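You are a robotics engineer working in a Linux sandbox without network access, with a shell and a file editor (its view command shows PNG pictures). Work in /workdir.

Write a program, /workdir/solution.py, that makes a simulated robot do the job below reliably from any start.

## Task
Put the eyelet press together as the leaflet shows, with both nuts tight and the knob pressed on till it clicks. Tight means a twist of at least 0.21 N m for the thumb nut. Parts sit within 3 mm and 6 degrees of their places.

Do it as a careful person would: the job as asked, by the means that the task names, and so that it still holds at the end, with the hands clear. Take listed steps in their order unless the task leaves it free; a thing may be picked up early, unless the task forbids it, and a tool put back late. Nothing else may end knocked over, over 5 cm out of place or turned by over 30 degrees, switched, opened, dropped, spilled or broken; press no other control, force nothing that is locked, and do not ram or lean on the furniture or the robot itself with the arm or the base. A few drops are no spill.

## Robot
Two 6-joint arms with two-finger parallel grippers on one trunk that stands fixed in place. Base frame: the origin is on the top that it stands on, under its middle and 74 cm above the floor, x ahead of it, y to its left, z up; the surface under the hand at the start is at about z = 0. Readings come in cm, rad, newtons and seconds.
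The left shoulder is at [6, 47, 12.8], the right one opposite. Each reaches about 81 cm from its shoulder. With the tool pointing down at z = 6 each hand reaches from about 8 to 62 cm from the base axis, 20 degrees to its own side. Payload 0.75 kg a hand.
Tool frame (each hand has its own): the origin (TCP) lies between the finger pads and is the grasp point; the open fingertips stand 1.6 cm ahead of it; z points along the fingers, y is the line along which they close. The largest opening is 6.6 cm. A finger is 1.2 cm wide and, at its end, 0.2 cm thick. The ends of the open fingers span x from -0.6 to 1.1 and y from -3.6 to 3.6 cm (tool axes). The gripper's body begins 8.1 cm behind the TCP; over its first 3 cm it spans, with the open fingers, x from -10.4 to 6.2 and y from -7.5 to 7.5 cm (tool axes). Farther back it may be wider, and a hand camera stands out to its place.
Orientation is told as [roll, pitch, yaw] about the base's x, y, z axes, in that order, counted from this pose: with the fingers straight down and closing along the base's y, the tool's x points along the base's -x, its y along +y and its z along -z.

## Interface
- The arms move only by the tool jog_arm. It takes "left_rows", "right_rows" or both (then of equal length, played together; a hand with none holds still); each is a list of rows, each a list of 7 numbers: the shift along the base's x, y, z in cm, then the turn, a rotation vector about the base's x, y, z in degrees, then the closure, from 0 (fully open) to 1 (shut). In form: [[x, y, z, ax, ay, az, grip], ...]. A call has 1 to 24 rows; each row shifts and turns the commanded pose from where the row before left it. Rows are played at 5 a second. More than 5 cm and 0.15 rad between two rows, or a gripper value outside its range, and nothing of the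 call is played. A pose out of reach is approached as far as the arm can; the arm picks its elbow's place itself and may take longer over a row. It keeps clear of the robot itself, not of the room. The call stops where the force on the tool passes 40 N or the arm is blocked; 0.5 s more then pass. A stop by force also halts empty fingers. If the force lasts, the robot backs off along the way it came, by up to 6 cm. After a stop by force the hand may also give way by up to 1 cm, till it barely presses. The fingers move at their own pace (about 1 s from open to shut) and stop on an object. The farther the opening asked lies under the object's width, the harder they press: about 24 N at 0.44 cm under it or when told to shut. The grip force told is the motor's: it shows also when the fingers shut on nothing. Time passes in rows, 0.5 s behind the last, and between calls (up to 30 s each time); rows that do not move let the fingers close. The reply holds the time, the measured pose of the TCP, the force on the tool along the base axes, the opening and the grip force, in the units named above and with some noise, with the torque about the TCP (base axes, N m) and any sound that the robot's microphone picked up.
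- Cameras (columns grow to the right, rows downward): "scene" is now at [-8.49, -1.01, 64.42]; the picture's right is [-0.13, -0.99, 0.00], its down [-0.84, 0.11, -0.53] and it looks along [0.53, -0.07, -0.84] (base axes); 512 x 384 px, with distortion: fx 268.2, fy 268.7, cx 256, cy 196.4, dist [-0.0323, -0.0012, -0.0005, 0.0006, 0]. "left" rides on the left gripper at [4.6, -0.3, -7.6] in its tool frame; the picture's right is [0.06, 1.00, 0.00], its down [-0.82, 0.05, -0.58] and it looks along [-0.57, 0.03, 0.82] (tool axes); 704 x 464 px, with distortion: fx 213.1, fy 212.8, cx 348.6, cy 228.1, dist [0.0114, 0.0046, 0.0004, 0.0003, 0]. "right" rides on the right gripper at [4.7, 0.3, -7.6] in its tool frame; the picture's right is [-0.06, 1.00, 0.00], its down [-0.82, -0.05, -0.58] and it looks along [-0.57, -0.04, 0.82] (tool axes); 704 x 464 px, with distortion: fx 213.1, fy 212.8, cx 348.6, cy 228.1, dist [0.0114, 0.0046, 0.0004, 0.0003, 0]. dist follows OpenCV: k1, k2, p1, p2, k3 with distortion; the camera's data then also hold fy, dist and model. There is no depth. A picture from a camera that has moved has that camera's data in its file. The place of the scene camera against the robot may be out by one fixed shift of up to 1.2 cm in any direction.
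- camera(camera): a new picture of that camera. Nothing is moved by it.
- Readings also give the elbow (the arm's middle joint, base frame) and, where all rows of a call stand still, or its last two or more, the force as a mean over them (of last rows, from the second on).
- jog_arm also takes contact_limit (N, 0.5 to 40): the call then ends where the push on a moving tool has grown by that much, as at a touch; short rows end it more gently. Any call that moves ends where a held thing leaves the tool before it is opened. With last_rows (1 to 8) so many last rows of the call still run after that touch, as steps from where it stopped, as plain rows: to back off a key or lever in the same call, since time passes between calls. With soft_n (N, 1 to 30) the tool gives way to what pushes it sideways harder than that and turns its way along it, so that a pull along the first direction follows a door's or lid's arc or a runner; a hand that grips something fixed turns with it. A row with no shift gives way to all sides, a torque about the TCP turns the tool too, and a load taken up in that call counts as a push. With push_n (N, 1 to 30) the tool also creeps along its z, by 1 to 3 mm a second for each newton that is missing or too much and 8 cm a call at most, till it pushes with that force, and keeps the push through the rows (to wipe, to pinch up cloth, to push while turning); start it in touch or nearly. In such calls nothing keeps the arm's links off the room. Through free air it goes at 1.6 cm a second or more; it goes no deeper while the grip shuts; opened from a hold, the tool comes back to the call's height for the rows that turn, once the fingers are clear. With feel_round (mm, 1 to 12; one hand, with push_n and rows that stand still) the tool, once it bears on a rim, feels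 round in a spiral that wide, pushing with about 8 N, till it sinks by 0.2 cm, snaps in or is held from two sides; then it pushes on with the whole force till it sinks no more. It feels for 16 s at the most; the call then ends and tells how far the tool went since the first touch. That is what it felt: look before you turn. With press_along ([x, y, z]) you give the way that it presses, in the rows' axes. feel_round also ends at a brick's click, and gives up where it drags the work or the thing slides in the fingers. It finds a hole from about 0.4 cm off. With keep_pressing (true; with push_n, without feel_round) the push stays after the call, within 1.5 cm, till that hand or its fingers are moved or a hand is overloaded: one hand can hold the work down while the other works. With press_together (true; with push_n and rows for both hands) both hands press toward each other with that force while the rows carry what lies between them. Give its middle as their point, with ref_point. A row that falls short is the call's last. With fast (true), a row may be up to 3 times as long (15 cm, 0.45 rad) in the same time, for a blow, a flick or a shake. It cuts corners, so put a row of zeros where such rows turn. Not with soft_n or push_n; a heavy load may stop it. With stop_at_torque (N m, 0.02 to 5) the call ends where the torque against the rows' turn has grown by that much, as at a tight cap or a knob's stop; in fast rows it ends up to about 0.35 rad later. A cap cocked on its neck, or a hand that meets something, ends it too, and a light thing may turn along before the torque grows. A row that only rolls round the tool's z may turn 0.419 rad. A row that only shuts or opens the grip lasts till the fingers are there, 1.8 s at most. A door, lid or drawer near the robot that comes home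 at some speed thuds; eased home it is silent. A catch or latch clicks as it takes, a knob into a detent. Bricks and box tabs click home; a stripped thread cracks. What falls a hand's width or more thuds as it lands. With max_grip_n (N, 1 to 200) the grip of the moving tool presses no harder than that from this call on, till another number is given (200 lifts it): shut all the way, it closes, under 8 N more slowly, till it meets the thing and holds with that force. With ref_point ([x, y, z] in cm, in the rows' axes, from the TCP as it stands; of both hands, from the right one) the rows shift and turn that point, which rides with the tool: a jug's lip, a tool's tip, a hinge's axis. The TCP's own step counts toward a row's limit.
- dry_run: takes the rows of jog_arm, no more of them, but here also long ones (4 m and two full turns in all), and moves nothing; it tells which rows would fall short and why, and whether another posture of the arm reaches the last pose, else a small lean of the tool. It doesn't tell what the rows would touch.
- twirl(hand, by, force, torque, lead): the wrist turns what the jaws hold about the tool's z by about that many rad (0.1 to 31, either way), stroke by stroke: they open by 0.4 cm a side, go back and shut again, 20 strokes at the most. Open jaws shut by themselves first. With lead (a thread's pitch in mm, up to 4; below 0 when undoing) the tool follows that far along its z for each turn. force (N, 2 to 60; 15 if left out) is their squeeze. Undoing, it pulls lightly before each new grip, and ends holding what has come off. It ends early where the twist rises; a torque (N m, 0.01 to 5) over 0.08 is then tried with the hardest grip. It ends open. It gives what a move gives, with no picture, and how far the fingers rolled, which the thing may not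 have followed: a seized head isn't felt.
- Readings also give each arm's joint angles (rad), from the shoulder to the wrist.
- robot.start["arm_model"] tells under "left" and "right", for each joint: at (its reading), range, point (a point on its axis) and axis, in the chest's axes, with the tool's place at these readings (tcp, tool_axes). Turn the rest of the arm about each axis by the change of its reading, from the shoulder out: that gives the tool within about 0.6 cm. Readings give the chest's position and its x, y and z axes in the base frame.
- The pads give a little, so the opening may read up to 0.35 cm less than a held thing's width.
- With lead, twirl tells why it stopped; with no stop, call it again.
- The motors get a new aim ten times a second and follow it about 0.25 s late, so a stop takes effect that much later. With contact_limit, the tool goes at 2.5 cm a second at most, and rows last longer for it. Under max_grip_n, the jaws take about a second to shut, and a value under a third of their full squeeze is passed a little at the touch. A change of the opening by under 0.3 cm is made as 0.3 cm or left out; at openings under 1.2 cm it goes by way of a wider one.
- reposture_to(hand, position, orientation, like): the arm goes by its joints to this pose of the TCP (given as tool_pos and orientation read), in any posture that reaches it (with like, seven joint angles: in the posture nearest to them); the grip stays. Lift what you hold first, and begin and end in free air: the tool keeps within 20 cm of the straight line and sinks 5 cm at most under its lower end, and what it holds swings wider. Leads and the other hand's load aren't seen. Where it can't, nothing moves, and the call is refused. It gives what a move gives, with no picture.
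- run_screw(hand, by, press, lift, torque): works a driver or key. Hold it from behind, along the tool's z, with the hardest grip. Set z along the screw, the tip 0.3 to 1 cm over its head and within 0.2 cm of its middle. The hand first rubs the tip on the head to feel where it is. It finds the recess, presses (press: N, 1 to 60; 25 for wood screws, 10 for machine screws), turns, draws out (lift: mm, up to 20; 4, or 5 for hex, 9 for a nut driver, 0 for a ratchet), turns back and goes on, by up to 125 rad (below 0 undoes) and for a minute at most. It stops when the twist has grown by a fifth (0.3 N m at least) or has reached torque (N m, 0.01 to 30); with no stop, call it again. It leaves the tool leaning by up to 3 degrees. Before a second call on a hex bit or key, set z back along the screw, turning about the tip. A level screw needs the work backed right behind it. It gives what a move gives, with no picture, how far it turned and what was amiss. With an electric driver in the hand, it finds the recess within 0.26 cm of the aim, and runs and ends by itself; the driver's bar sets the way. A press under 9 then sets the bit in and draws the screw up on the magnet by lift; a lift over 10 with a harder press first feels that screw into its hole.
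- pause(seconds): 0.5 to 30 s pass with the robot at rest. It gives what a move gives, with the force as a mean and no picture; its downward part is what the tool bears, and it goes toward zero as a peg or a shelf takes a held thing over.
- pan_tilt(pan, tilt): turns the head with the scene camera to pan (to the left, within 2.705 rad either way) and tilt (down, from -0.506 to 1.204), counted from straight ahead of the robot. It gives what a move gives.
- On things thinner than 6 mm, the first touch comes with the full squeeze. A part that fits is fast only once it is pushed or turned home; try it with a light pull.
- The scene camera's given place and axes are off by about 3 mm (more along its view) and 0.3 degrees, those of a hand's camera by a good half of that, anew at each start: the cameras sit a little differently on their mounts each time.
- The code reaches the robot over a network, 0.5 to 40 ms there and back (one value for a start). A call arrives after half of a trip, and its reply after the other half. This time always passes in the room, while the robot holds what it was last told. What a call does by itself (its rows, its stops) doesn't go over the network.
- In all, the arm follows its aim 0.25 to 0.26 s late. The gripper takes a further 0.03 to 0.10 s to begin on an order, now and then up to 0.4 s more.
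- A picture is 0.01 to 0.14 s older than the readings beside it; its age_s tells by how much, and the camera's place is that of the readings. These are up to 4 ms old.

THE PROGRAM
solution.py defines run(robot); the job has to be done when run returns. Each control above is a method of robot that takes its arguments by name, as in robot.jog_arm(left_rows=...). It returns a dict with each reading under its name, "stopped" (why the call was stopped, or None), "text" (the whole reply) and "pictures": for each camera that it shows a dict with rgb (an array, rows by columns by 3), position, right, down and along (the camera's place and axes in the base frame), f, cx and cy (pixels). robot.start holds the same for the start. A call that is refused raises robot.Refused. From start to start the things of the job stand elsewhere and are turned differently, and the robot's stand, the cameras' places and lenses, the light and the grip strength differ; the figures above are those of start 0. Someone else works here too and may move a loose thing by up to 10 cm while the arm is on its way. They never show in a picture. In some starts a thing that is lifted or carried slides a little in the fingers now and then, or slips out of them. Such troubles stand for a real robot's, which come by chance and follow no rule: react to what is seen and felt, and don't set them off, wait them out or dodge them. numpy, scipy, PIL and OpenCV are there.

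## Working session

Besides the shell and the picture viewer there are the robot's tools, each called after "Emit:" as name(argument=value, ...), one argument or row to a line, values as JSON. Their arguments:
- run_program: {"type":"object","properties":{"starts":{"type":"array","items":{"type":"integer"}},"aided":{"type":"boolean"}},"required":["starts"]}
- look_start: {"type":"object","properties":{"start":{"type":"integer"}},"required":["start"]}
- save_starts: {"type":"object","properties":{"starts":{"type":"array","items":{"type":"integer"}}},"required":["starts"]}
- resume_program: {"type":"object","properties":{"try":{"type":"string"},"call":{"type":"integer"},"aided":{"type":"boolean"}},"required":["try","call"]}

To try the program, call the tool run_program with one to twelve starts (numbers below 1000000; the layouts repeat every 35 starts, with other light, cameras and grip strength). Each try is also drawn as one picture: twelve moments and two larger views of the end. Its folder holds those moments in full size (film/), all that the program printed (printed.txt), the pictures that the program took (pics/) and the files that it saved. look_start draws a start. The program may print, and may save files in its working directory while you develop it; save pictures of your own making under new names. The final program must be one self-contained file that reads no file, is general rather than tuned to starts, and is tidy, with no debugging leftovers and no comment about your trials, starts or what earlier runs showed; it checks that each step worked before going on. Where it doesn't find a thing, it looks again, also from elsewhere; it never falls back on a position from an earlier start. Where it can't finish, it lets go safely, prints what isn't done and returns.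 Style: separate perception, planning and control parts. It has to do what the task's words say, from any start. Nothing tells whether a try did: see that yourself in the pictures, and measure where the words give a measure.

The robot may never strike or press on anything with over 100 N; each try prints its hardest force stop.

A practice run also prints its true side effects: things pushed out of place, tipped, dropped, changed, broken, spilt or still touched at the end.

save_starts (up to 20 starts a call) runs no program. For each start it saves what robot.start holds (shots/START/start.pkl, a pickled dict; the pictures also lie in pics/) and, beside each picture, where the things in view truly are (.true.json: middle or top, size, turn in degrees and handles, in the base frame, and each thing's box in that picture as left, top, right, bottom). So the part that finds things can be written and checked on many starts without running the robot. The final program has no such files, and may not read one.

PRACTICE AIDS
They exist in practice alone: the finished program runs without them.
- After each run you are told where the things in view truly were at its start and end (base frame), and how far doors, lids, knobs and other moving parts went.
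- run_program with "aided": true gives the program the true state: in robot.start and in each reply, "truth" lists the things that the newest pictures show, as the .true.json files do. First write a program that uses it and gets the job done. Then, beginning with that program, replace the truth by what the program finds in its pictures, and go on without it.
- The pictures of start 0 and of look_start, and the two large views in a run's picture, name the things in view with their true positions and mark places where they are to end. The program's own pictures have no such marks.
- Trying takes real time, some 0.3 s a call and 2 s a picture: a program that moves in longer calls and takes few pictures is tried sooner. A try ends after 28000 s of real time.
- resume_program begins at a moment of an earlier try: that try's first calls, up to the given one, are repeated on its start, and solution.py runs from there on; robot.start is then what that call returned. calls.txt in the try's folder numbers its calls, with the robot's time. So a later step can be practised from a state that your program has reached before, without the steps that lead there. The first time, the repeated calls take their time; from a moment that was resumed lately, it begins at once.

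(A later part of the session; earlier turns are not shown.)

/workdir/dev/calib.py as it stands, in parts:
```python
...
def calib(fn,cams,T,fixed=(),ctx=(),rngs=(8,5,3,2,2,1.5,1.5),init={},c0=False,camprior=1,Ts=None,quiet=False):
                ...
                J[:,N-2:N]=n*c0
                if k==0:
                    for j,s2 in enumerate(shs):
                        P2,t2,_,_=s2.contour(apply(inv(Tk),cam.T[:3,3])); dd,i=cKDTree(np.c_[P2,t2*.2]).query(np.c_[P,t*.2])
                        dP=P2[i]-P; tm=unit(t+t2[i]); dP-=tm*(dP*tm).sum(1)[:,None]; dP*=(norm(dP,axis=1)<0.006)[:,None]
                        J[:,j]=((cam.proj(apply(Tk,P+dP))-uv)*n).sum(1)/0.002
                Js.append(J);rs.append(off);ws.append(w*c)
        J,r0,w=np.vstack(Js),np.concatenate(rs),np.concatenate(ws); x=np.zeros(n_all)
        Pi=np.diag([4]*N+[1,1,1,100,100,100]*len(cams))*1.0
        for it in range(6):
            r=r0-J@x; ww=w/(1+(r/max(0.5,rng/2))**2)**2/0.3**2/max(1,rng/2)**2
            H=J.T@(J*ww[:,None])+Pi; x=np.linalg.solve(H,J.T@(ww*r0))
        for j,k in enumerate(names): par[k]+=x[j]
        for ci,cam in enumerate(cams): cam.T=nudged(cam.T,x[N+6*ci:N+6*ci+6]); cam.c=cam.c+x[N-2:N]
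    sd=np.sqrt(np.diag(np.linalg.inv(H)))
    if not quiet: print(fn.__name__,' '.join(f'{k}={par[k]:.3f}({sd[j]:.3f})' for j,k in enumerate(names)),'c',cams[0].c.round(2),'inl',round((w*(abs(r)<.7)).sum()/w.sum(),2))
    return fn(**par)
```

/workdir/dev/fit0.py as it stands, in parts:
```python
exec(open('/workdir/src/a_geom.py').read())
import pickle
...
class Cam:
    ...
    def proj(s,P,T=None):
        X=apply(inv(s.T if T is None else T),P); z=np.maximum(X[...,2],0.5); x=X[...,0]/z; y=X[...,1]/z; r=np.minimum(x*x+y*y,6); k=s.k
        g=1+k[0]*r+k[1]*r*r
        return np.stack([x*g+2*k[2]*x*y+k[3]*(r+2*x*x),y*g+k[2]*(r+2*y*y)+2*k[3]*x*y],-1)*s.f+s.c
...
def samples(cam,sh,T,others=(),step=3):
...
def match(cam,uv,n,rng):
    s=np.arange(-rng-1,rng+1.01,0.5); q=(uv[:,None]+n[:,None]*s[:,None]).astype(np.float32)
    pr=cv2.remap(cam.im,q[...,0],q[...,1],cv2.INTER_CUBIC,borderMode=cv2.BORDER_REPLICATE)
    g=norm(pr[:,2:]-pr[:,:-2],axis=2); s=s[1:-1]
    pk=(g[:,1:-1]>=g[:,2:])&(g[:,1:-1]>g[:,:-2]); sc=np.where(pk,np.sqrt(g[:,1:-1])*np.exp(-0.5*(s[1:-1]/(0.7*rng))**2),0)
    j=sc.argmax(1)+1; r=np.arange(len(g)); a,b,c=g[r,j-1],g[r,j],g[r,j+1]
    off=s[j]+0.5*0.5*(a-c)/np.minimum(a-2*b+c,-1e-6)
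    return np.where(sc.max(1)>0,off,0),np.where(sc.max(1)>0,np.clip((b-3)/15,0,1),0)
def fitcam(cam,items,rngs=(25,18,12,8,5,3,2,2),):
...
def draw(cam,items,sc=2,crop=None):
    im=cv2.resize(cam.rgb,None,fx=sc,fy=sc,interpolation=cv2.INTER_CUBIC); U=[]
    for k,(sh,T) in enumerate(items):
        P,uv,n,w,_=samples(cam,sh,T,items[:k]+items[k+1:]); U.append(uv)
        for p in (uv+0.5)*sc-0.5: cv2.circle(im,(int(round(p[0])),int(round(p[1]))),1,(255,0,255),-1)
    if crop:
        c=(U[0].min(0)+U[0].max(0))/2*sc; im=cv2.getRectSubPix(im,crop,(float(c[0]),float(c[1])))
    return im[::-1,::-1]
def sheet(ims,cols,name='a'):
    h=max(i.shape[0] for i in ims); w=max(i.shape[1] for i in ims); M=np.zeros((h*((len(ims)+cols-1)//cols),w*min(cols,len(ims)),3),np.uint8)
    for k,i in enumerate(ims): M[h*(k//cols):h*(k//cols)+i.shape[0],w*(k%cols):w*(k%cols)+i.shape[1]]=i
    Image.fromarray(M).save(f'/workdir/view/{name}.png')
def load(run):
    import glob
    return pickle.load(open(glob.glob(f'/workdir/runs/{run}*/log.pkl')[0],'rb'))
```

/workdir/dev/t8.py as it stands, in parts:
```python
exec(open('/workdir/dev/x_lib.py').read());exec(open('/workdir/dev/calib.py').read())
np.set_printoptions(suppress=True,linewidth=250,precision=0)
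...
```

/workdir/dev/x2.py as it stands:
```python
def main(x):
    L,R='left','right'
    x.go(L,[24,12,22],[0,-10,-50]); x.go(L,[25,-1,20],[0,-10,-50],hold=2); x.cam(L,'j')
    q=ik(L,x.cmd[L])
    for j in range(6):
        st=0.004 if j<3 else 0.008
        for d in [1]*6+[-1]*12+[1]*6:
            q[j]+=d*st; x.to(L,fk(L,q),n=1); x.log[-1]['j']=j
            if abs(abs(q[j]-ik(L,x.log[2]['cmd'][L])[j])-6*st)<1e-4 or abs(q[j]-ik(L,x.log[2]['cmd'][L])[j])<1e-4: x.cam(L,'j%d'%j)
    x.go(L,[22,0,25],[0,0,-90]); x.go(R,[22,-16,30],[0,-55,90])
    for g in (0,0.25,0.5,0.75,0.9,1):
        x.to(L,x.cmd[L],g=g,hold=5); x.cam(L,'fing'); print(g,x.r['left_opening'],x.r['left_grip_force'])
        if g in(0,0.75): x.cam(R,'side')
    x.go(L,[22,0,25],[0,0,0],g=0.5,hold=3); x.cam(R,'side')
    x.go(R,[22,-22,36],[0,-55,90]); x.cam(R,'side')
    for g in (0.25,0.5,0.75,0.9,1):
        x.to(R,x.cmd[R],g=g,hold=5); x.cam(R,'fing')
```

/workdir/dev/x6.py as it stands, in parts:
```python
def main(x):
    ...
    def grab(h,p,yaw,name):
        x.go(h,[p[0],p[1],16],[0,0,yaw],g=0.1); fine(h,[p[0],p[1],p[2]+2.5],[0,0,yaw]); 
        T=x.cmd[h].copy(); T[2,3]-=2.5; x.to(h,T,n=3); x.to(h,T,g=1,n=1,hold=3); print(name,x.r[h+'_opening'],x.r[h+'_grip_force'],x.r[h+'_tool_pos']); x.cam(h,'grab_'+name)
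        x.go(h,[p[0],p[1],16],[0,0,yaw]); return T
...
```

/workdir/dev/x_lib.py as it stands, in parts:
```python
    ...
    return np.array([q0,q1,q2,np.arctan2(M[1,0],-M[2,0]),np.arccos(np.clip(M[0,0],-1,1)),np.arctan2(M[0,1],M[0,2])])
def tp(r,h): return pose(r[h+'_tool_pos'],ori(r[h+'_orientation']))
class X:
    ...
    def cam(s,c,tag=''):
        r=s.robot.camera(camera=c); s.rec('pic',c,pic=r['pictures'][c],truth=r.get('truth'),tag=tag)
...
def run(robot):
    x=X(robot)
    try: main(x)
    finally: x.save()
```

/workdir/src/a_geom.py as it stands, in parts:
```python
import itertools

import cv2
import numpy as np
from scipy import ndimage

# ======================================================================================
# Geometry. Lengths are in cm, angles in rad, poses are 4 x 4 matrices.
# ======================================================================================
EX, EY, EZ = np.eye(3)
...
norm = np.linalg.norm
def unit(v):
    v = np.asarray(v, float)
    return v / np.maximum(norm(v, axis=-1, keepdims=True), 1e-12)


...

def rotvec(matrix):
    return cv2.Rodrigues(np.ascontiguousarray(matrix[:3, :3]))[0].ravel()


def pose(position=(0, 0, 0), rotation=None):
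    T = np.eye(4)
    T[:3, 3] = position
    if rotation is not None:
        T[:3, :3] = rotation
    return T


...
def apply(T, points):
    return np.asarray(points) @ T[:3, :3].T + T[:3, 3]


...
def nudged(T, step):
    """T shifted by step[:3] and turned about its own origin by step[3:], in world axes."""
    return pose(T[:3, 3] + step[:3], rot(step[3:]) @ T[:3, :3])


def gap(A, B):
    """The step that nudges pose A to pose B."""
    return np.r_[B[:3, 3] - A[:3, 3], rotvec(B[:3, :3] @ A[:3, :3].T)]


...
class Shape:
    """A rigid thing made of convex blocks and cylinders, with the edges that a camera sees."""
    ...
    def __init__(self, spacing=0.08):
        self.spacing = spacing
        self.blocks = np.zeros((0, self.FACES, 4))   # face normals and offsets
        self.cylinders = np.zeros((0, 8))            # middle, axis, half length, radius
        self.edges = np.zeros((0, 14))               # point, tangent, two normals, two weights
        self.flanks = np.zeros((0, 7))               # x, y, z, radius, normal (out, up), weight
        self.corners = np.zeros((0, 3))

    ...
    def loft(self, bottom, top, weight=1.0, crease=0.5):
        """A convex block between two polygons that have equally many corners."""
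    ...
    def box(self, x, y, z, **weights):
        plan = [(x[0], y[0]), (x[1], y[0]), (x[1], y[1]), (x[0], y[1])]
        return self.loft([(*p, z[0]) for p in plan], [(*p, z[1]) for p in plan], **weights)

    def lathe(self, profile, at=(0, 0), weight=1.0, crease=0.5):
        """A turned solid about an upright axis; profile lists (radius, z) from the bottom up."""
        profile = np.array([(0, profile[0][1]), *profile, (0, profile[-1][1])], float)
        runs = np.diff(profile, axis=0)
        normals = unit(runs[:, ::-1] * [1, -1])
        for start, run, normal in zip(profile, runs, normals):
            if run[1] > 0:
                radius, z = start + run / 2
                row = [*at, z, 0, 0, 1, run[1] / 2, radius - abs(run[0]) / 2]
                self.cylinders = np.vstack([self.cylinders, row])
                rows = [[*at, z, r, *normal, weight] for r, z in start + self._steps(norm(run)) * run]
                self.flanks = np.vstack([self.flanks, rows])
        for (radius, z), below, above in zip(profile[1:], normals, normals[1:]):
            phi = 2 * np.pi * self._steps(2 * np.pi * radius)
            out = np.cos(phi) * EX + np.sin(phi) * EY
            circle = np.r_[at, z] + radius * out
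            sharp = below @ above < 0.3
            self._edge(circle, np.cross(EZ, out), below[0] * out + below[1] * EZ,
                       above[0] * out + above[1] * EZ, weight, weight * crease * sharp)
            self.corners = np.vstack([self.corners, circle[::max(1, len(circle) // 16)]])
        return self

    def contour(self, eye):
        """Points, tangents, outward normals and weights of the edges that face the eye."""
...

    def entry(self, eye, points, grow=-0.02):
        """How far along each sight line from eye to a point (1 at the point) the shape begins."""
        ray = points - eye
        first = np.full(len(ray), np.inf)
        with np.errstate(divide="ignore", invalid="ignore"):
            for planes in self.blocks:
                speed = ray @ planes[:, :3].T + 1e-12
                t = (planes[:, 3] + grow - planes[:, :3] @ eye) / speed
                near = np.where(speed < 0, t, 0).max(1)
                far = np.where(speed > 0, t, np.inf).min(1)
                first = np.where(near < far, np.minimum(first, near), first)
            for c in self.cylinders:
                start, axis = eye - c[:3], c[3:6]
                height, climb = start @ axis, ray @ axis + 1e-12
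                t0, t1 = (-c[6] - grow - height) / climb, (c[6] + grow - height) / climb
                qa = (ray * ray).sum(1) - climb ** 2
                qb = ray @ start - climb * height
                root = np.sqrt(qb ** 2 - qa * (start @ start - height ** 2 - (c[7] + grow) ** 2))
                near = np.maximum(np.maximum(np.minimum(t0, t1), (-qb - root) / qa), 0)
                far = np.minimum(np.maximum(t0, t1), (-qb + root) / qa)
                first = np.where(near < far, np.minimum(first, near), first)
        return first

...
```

View /workdir/view/a.png

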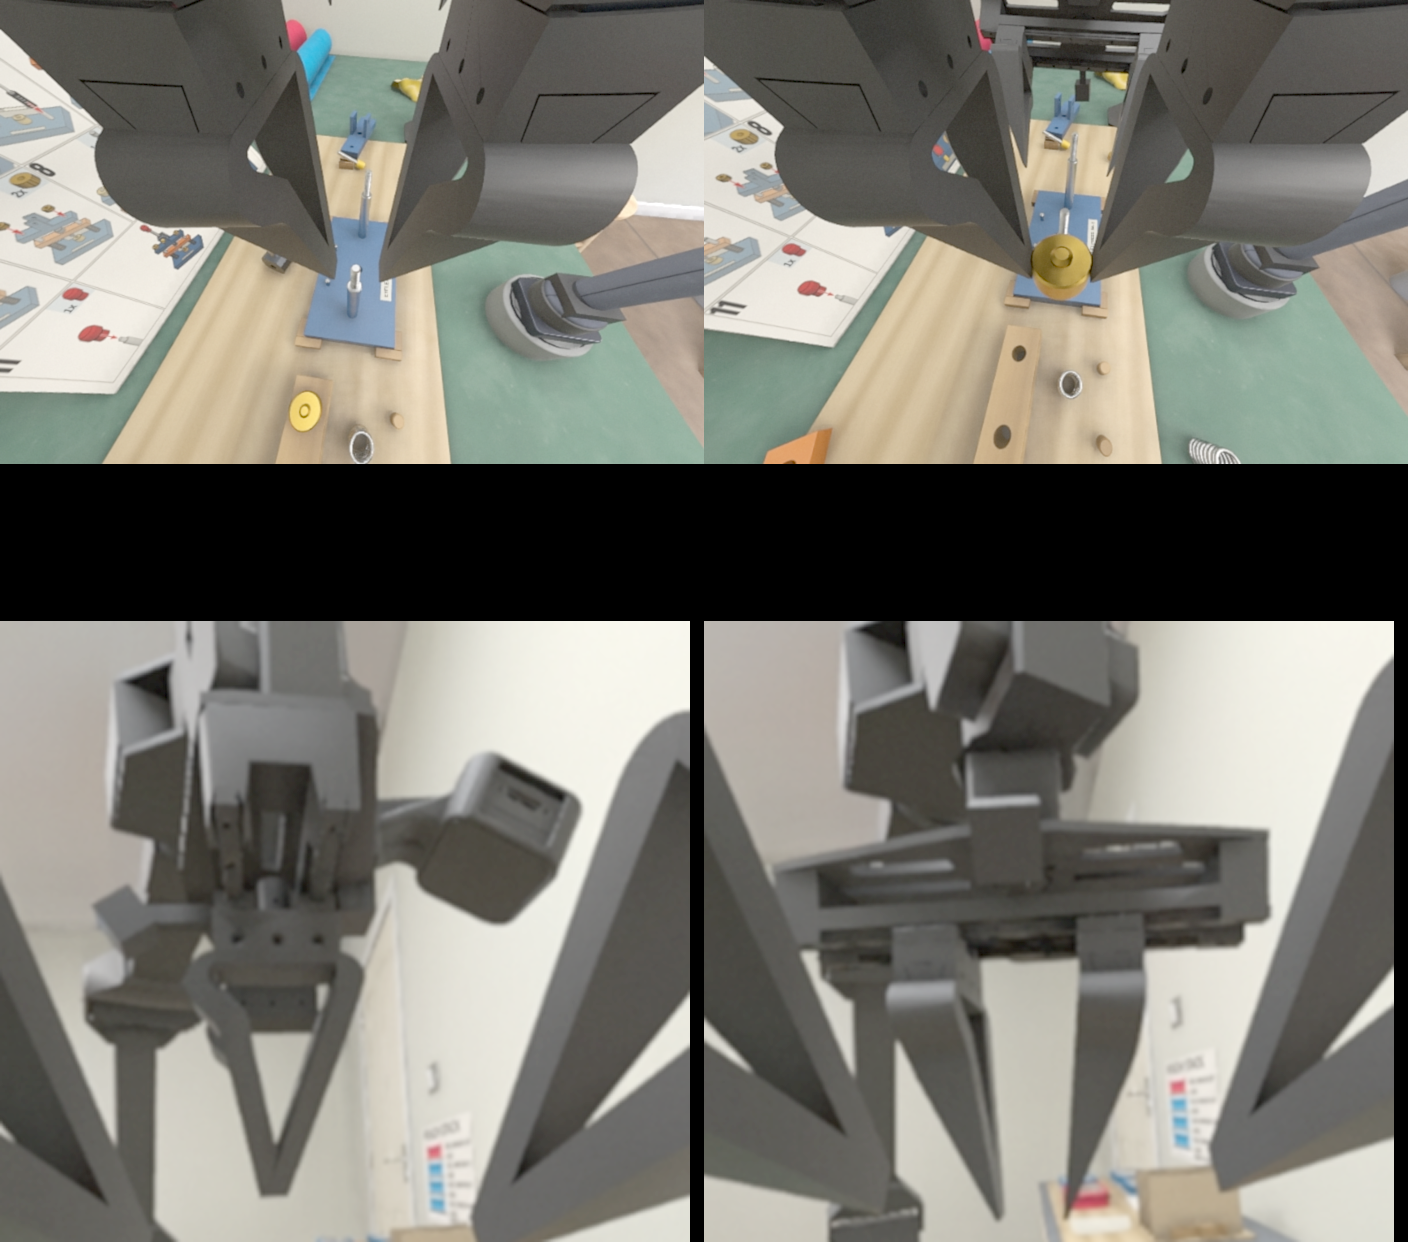

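```bash
cd /workdir && cat > dev/t9.py <<'E'
exec(open('/workdir/dev/fit0.py').read())
log=load('007'); P=[e for e in log if e['kind']=='pic']
print([(i,e['tag']) for i,e in enumerate(P)])
ii=[i for i,e in enumerate(P) if e['tag']=='pin'][:2]+[i for i,e in enumerate(P) if e['tag']=='bed'][:1]+[i for i,e in enumerate(P) if e['tag']=='tdpl'][:1]
sheet([P[i]['pic']['rgb'][::-1,::-1] for i in ii],2)
print({k:v for k,v in P[0]['pic'].items() if k!='rgb'})
E
python3 dev/t9.py; python3 -c "
import json
for s in range(35):
    T={}
    for c in ('scene','left','right'):
        for t in json.load(open(f'/workdir/shots/{s}/pics/000_{c}.true.json'))['things']: T[t['name']]=t
    b=T['bottom die']['centre']; l=T.get('press leaflet')
    if l and s<12: print(s,[round(l['centre'][0]-b[0]+3,1),round(l['centre'][1]-b[1]+16,1)],l['centre'],l['size'],l['yaw'],l['tilt'])
print(sorted(T))
"
```

```text
[(0, 'bed'), (1, 'bed'), (2, 'post'), (3, 'bed'), (4, 'bed'), (5, 'bd'), (6, 'sp'), (7, 'sp'), (8, 'sp'), (9, 'eg'), (10, 'tdpl'), (11, 'tdpl'), (12, 'ram'), (13, 'hd'), (14, 'hd'), (15, 'hd'), (16, 'pin'), (17, 'pin'), (18, 'nut'), (19, 'nut'), (20, 'kn'), (21, 'kn'), (22, 'cam'), (23, 'cam'), (24, 'bed'), (25, 'bed')]
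{'position': array([20.52, -3.07, 24.6 ]), 'right': array([-0.0511,  0.9987,  0.0038]), 'down': array([0.5651, 0.0258, 0.8246]), 'along': array([ 0.8234,  0.0442, -0.5657]), 'f': 213.1, 'cx': 348.6, 'cy': 228.1, 'fy': 212.8, 'dist': array([0.0114, 0.0046, 0.0004, 0.0003, 0.    ]), 'model': 'radial', 'age_s': 0.029}
2 [33.1, 1.4] [62.1, 3.4, 13.3] [42.0, 19.3, 26.5] -89.0 0
3 [33.5, 0.0] [62.5, -3.0, 13.3] [42.0, 19.3, 26.5] -90.0 0
5 [33.5, 0.0] [62.5, 2.0, 13.3] [42.0, 19.3, 26.5] -90.0 0
6 [33.5, 0.0] [62.5, -8.0, 13.3] [42.0, 19.3, 26.5] -90.0 0
7 [33.5, 0.0] [62.5, -3.0, 13.3] [42.0, 19.3, 26.5] -90.0 0
8 [33.5, 0.0] [62.5, 2.0, 13.3] [42.0, 19.3, 26.5] -90.0 0
9 [34.1, -1.3] [63.1, 0.7, 13.3] [42.0, 19.3, 26.5] -89.0 0
10 [34.0, 0.5] [58.0, 2.5, 13.3] [42.0, 19.3, 26.5] -89.0 0
11 [32.7, 1.5] [61.7, 3.5, 13.3] [42.0, 19.3, 26.5] -90.0 0
['bottom die', 'cam lever', 'edge guide', 'lever knob', 'packing card', 'pivot pin', 'plunger', 'press head', 'ram bar', 'return spring', 'thumb nut', 'top die']
```

View /workdir/view/a.png

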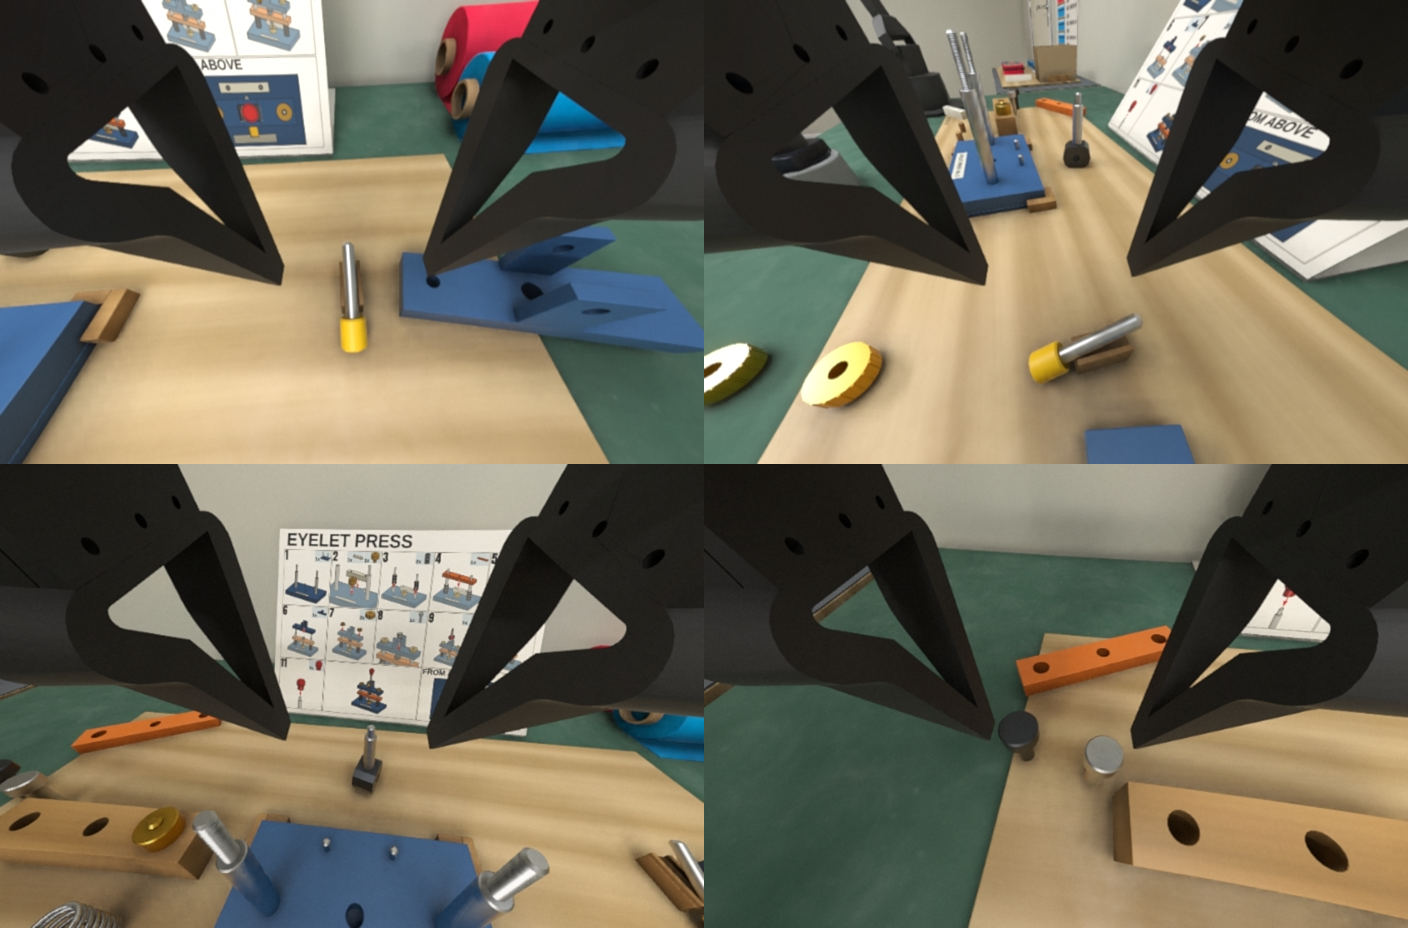

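```bash
cd /workdir && cp src/a_geom.py dev/old_geom.py && sed -i 's#/workdir/src/a_geom.py#/workdir/dev/old_geom.py#' dev/fit0.py && python3 - <<'E'
s=open('/workdir/src/a_geom.py').read()
s=s.replace('''import itertools

import cv2
import numpy as np
from scipy import ndimage
''','''import itertools
import math
from dataclasses import dataclass, field
from functools import cached_property, lru_cache

import cv2
import numpy as np
''')
s=s.replace('''def rotvec(matrix):
    return cv2.Rodrigues(np.ascontiguousarray(matrix[:3, :3]))[0].ravel()
''','''def rotvec(matrix):
    return cv2.Rodrigues(np.ascontiguousarray(matrix[:3, :3]))[0].ravel()
''')
s=s[:s.index('    def entry(self')]+'''    def entry(self, eye, points, grow):
        """How far along each sight line from eye to a point (1 at the point) the shape begins."""
        ray = points - eye
        planes, c = self.blocks, self.cylinders
        speed = planes[..., :3] @ ray.T + 1e-12
        t = (planes[..., 3] + grow - planes[..., :3] @ eye)[..., None] / speed
        near, far = np.where(speed < 0, t, 0).max(1), np.where(speed > 0, t, np.inf).min(1)

        start, climb = eye - c[:, :3], ray[:, 2] + 1e-12
        t0, t1 = ((side * (c[:, 3:4] + grow) - start[:, 2:]) / climb for side in (-1, 1))
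        a, b = (ray[:, :2] ** 2).sum(1) + 1e-12, start[:, :2] @ ray[:, :2].T
        outside = (start[:, :2] ** 2).sum(1) - (c[:, 4] + grow) ** 2
        root = np.sqrt(np.maximum(b ** 2 - a * outside[:, None], 0))
        near = np.vstack([near, np.maximum(np.minimum(t0, t1), (-b - root) / a)]).clip(0)
        far = np.vstack([far, np.minimum(np.maximum(t0, t1), (root - b) / a)])
        return np.where(near < far, near, np.inf).min(0)

    def distance(self, points):
        """A lower bound of each point's distance from the shape; below zero inside it."""
        planes, c = self.blocks, self.cylinders
        from_blocks = (planes[..., :3] @ points.T - planes[..., 3:]).max(1)
        across = np.hypot(points[:, 0] - c[:, :1], points[:, 1] - c[:, 1:2]) - c[:, 4:]
        along = np.abs(points[:, 2] - c[:, 2:3]) - c[:, 3:4]
        from_cylinders = np.where((across > 0) & (along > 0), np.hypot(across, along),
                                  np.maximum(across, along))
        return np.vstack([from_blocks, from_cylinders]).min(0)

    @cached_property
    def middle(self):
        return (self.corners.min(0) + self.corners.max(0)) / 2

    @cached_property
    def radius(self):
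        return norm(self.corners - self.middle, axis=1).max()

    @cached_property
    def skeleton(self):
        """The corners, and points along the edges and flanks, for collision checks."""
        f = self.flanks
        sides = [f[:, :3] + f[:, 3:4] * out for out in (EX, EY, -EX, -EY)]
        points = np.vstack([self.edges[:, :3], *sides])
        kept = np.unique(np.round(points / 0.8), axis=0, return_index=True)[1]
        return np.vstack([self.corners, points[kept]])


class Body:
    """A shape at a pose. Moving things keep at least berth away from it."""

    def __init__(self, shape, at, berth=0.15):
        self.shape, self.pose, self.berth = shape, at, berth

    @property
    def middle(self):
        return apply(self.pose, self.shape.middle)

    @property
    def corners(self):
        return apply(self.pose, self.shape.corners)

    @property
    def skeleton(self):
        return apply(self.pose, self.shape.skeleton)

    def local(self, points):
        return (points - self.pose[:3, 3]) @ self.pose[:3, :3]

    def distance(self, points):
        return self.shape.distance(self.local(points))

    def hides(self, eye, points, grow):
        """Which points the body, grown by a margin, hides from the eye."""
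        ray, to_middle = points - eye, self.middle - eye
        nearest = (ray @ to_middle / (ray * ray).sum(1)).clip(0, 1)
        hidden = norm(nearest[:, None] * ray - to_middle, axis=1) < self.shape.radius + grow
        if hidden.any():
            hidden[hidden] = self.shape.entry(self.local(eye), self.local(points[hidden]), grow) < 1
        return hidden
'''
s=s.replace("self.cylinders = np.zeros((0, 8))            # middle, axis, half length, radius","self.cylinders = np.zeros((0, 5))            # middle, half length, radius")
s=s.replace("row = [*at, z, 0, 0, 1, run[1] / 2, radius - abs(run[0]) / 2]","row = [*at, z, run[1] / 2, radius - abs(run[0]) / 2]")
open('/workdir/src/a_geom.py','w').write(s)
E
cat > dev/t9.py <<'E'
exec(open('/workdir/dev/calib.py').read().replace("Pi=np.diag([4]*N+[1,1,1,100,100,100]*len(cams))*1.0","Pi=np.diag([4]*N+sum([c.prior for c in cams],[]))*1.0; x0=np.r_[np.zeros(N),np.concatenate([gap(c.T,c.read) for c in cams])]").replace("J.T@(ww*r0))","J.T@(ww*r0)+Pi@x0)").replace("/0.3**2","/1.5**2"))
from scipy.spatial.transform import Rotation as Rot
R0=np.diag([-1.,1,-1])
def tp(r,h): return pose(r[h+'_tool_pos'],Rot.from_euler('xyz',r[h+'_orientation']).as_matrix()@R0)
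log=load('014'); P=[e for e in log if e['kind']=='pic']
def fmask(cam): return np.zeros(cam.rgb.shape[:2],np.uint8)
def grip(o,x0=-.25,x1=.75,yt=0,tt=.15,zt=1.6,X0=-2.6,X1=2.4,yb=.25,tb=2.2,zb=-4.5):
    s=Shape(.1)
    for k in (-1,1):
        def rect(x0,x1,y,t,z): return [(x0,k*(o/2+y),z),(x1,k*(o/2+y),z),(x1,k*(o/2+y+t),z),(x0,k*(o/2+y+t),z)]
        s.loft(rect(x0,x1,yt,tt,zt),rect(X0,X1,yb,tb,zb)); s.loft(rect(X0,X1,yb,tb,zb),rect(-3.1,3.3,yb,tb,-6.5))
    s.box((-2.1,2.1),(-7.5,7.5),(-11,-8.1)).box((2,6.2),(-1,1),(-10.3,-7.8)).box((-11.7,-5.5),(-2.1,2.1),(-15,-9)).box((-6,2.5),(-2.5,2.5),(-20,-11))
    return s
ims=[]
def br(im): return (255*(im/255.)**0.55).astype(np.uint8)
for i in (3,5,0,1):
    e=P[i]; c=Cam(e['pic']); c.rgb=br(c.rgb); T=tp(e['r'],'left'); sh=grip(e['r']['left_opening'])
    if i!=1:
        Pp,uv,n,w,_=samples(c,sh,T,step=1.5); best=None; k=Pp[:,2]>-4.4; uv,n,w=uv[k],n[k],w[k]
        gx=cv2.Sobel(cv2.GaussianBlur(c.im,(0,0),1),-1,1,0); gy=cv2.Sobel(cv2.GaussianBlur(c.im,(0,0),1),-1,0,1)
        for dx in range(-25,26):
            for dy in range(-25,26):
                q=np.round(uv+[dx,dy]).astype(int); s=(np.minimum(norm(gx[q[:,1],q[:,0]]*n[:,:1]+gy[q[:,1],q[:,0]]*n[:,1:],axis=1),200)**.5*w).sum()
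                if best is None or s>best[0]: best=(s,dx,dy)
        c.T=nudged(c.T,np.r_[0,0,0,c.T[:3,:3]@[best[2]/213,-best[1]/213,0]]); c.read=c.T.copy(); fitcam(c,[(sh,T)],(6,4,3,2,2))
    ims.append(draw(c,[(sh,T)],2.5,(800,700)) if i!=1 else draw(c,[(sh,T)],1.15))
sheet(ims,2)
E
python3 dev/t9.py
```

```text
(no output)
```

View /workdir/view/a.png

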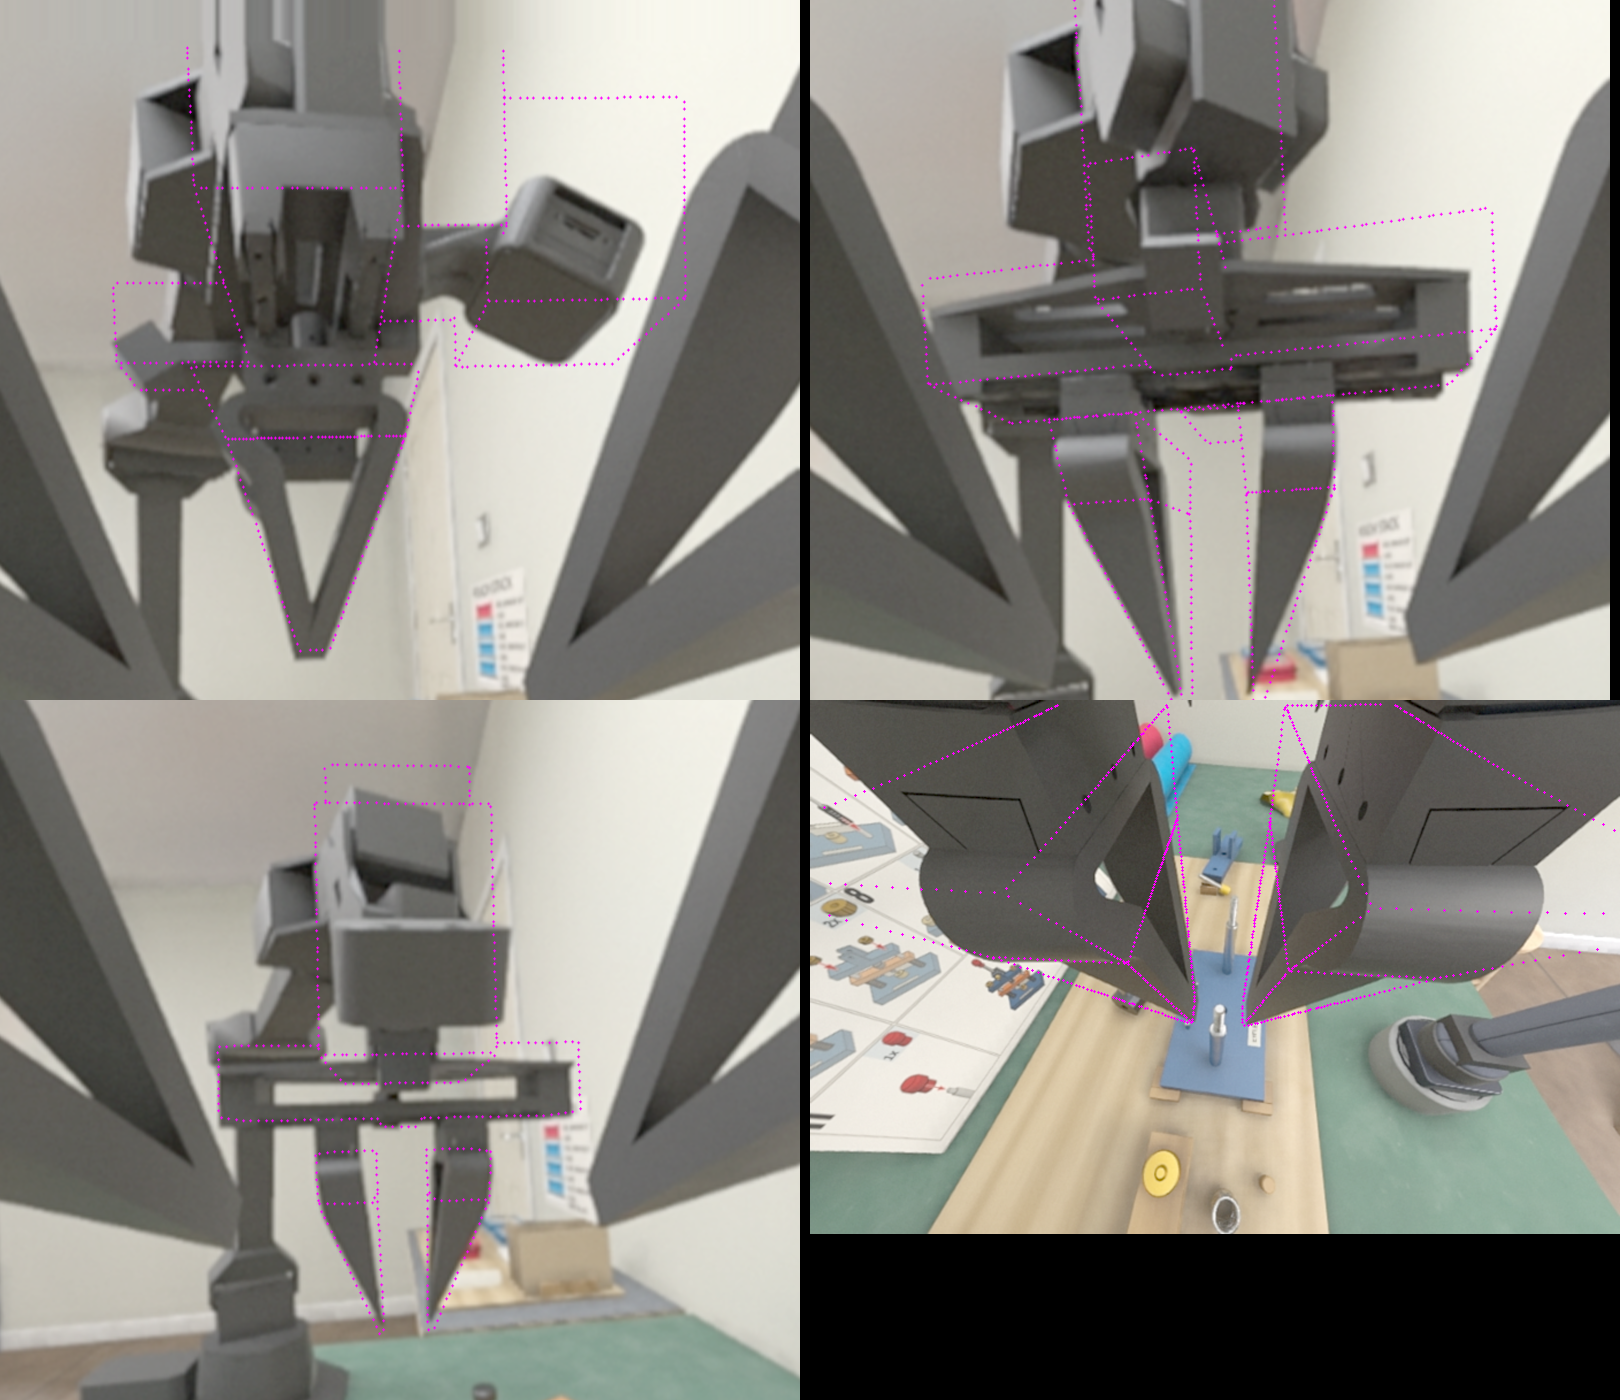

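```bash
cd /workdir && python3 - <<'E'
s=open('dev/t9.py').read()
s=s[:s.index('def grip(')]+'''
def fing(x0=-.25,x1=.75,yt=0,tt=.15,zt=1.6,X0=-2.4,X1=2.2,yb=.5,tb=1.8):
    s=Shape(.1); zb=-4.0
    def rect(x0,x1,y,t,z): return [(x0,K*(y),z),(x1,K*(y),z),(x1,K*(y+t),z),(x0,K*(y+t),z)]
    s.loft(rect(x0,x1,yt,tt,zt),rect(X0,X1,yb,tb,zb),crease=0)
    s.edges=s.edges[s.edges[:,2]>zb+.6]
    return s
K=1
M=np.diag([1,-1,1,1.])
def br(im): return (255*(im/255.)**0.55).astype(np.uint8)
from scipy.optimize import least_squares
data=[]
for s in range(0,35,2):
    d=pickle.load(open(f'/workdir/shots/{s}/start.pkl','rb'))
    for h in ('left','right'):
        c=Cam(d['pictures'][h]); c.sig=np.array([.12]*3+[.003]*3); data.append((c,tp(d,h),d[h+'_opening']))
for i in (1,4,9,12,17,22,27):
    c=Cam(P[i]['pic']); h=P[i]['h']; c.sig=np.array([.12]*3+[.003]*3); data.append((c,tp(P[i]['r'],h),P[i]['r'][h+'_opening']))
n_own=len(data)
for i in (0,2,3,5,8,11,13,16,18,21,23,26,28):
    c=Cam(P[i]['pic']); h='left' if P[i]['h']=='right' else 'right'; c.sig=np.array([.4]*3+[.05]*3); data.append((c,tp(P[i]['r'],h),P[i]['r'][h+'_opening']))
def two(T,o): return [T@pose([0,o/2,0]),T@pose([0,-o/2,0])@M]
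sh=fing()
for c,T,o in data[n_own:]:
    S=[samples(c,sh,Tk,step=1.5) for Tk in two(T,o)]; uv,n,w=[np.concatenate([s[k] for s in S]) for k in (1,2,3)]; best=None
    gx=cv2.Sobel(cv2.GaussianBlur(c.im,(0,0),1),-1,1,0); gy=cv2.Sobel(cv2.GaussianBlur(c.im,(0,0),1),-1,0,1)
    for dx in range(-25,26):
        for dy in range(-25,26):
            q=np.round(uv+[dx,dy]).astype(int); s=(np.minimum(norm(gx[q[:,1],q[:,0]]*n[:,:1]+gy[q[:,1],q[:,0]]*n[:,1:],axis=1),200)**.5*w).sum()
            if best is None or s>best[0]: best=(s,dx,dy)
    c.T=nudged(c.T,np.r_[0,0,0,c.T[:3,:3]@[best[2]/213,-best[1]/213,0]])
par={k:v.default for k,v in inspect.signature(fing).parameters.items()}; names=list(par); N=len(names)
for rng in (10,8,6,4,3,2,2,1.5,1.5):
    sh=fing(**par); shs=[fing(**{**par,k:par[k]+.002}) for k in names]; Js=[];rs=[];ws=[]
    for ci,(cam,T,o) in enumerate(data):
        TT=two(T,o)
        for k,Tk in enumerate(TT):
            Pp,uv,n,w,t=samples(cam,sh,Tk,[(sh,TT[1-k])],step=4)
            if not len(Pp): continue
            off,cf=match(cam,uv,n,rng); J=np.zeros((len(Pp),N+6*len(data))); Pw=apply(Tk,Pp)
            J[:,N+6*ci:N+6*ci+6]=np.stack([((cam.proj(Pw,nudged(cam.T,1e-4*e))-uv)*n).sum(1)/1e-4 for e in np.eye(6)],1)
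            for j,s2 in enumerate(shs):
                P2,t2,_,_=s2.contour(apply(inv(Tk),cam.T[:3,3])); dd,i=cKDTree(np.c_[P2,t2*.2]).query(np.c_[Pp,t*.2])
                dP=P2[i]-Pp; tm=unit(t+t2[i]); dP-=tm*(dP*tm).sum(1)[:,None]; dP*=(norm(dP,axis=1)<0.006)[:,None]
                J[:,j]=((cam.proj(apply(Tk,Pp+dP))-uv)*n).sum(1)/0.002
            Js.append(J);rs.append(off);ws.append(w*cf)
    J,r0,w=np.vstack(Js),np.concatenate(rs),np.concatenate(ws); x=np.zeros(J.shape[1])
    Pi=np.diag(np.r_[[4]*N,np.concatenate([c.sig**-2 for c,_,_ in data])]); x0=np.r_[np.zeros(N),np.concatenate([gap(c.T,c.read) for c,_,_ in data])]
    for it in range(4):
        r=r0-J@x; ww=w/(1+(r/max(0.7,rng/2))**2)**2/max(1,rng/2)**2; H=J.T@(J*ww[:,None])+Pi; x=np.linalg.solve(H,J.T@(ww*r0)+Pi@x0)
    for j,k in enumerate(names): par[k]+=x[j]
    for ci,(cam,_,_) in enumerate(data): cam.T=nudged(cam.T,x[N+6*ci:N+6*ci+6])
sd=np.sqrt(np.diag(np.linalg.inv(H)))
print(' '.join(f'{k}={par[k]:.3f}({sd[j]:.3f})' for j,k in enumerate(names)),(w*(abs(r)<.7)).sum()/w.sum())
E=np.array([gap(inv(T)@c.read,inv(T)@c.T) for c,T,o in data[:n_own]]); np.set_printoptions(precision=3,suppress=True); print(E[:2],E[-7:],E.std(0))
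ims=[]
for i in (0,n_own-5,n_own+2,n_own+3):
    c,T,o=data[i]; c.rgb=br(c.rgb); ims.append(draw(c,[(fing(**par),Tk) for Tk in two(T,o)],*((1,) if i<n_own else (3,(700,460)))))
sheet(ims,2)
'''
open('dev/t10.py','w').write(s)
E
python3 dev/t10.py
```

```text
x0=-0.199(0.023) x1=0.805(0.022) yt=0.014(0.008) tt=0.170(0.017) zt=1.617(0.032) X0=-2.203(0.027) X1=1.936(0.020) yb=0.566(0.009) tb=2.057(0.028) 0.9740497019748157
[[ 0.118  0.09  -0.077 -0.003 -0.001  0.   ]
 [-0.011 -0.003  0.189 -0.     0.001  0.002]] [[ 0.161  0.119 -0.062 -0.001 -0.    -0.001]
 [ 0.143  0.104 -0.061 -0.002  0.    -0.   ]
 [ 0.159  0.1   -0.043 -0.     0.    -0.002]
 [ 0.077 -0.043  0.096 -0.001 -0.     0.002]
 [ 0.067 -0.022  0.134 -0.001  0.     0.002]
 [ 0.125 -0.018  0.007 -0.     0.002  0.001]
 [ 0.099 -0.049  0.065 -0.    -0.     0.001]] [0.145 0.079 0.152 0.001 0.001 0.002]Traceback (most recent call last):
  File "/workdir/dev/t10.py", line 64, in <module>
    c,T,o=data[i]; c.rgb=br(c.rgb); ims.append(draw(c,[(fing(**par),Tk) for Tk in two(T,o)],*((1,) if i<n_own else (3,(700,460)))))
                                               ~~~~^^^^^^^^^^^^^^^^^^^^^^^^^^^^^^^^^^^^^^^^^^^^^^^^^^^^^^^^^^^^^^^^^^^^^^^^^^^^^^^
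  File "<string>", line 58, in draw
    return umr_minimum(a, axis, None, out, keepdims, initial, where)
ValueError: zero-size array to reduction operation minimum which has no identity
```

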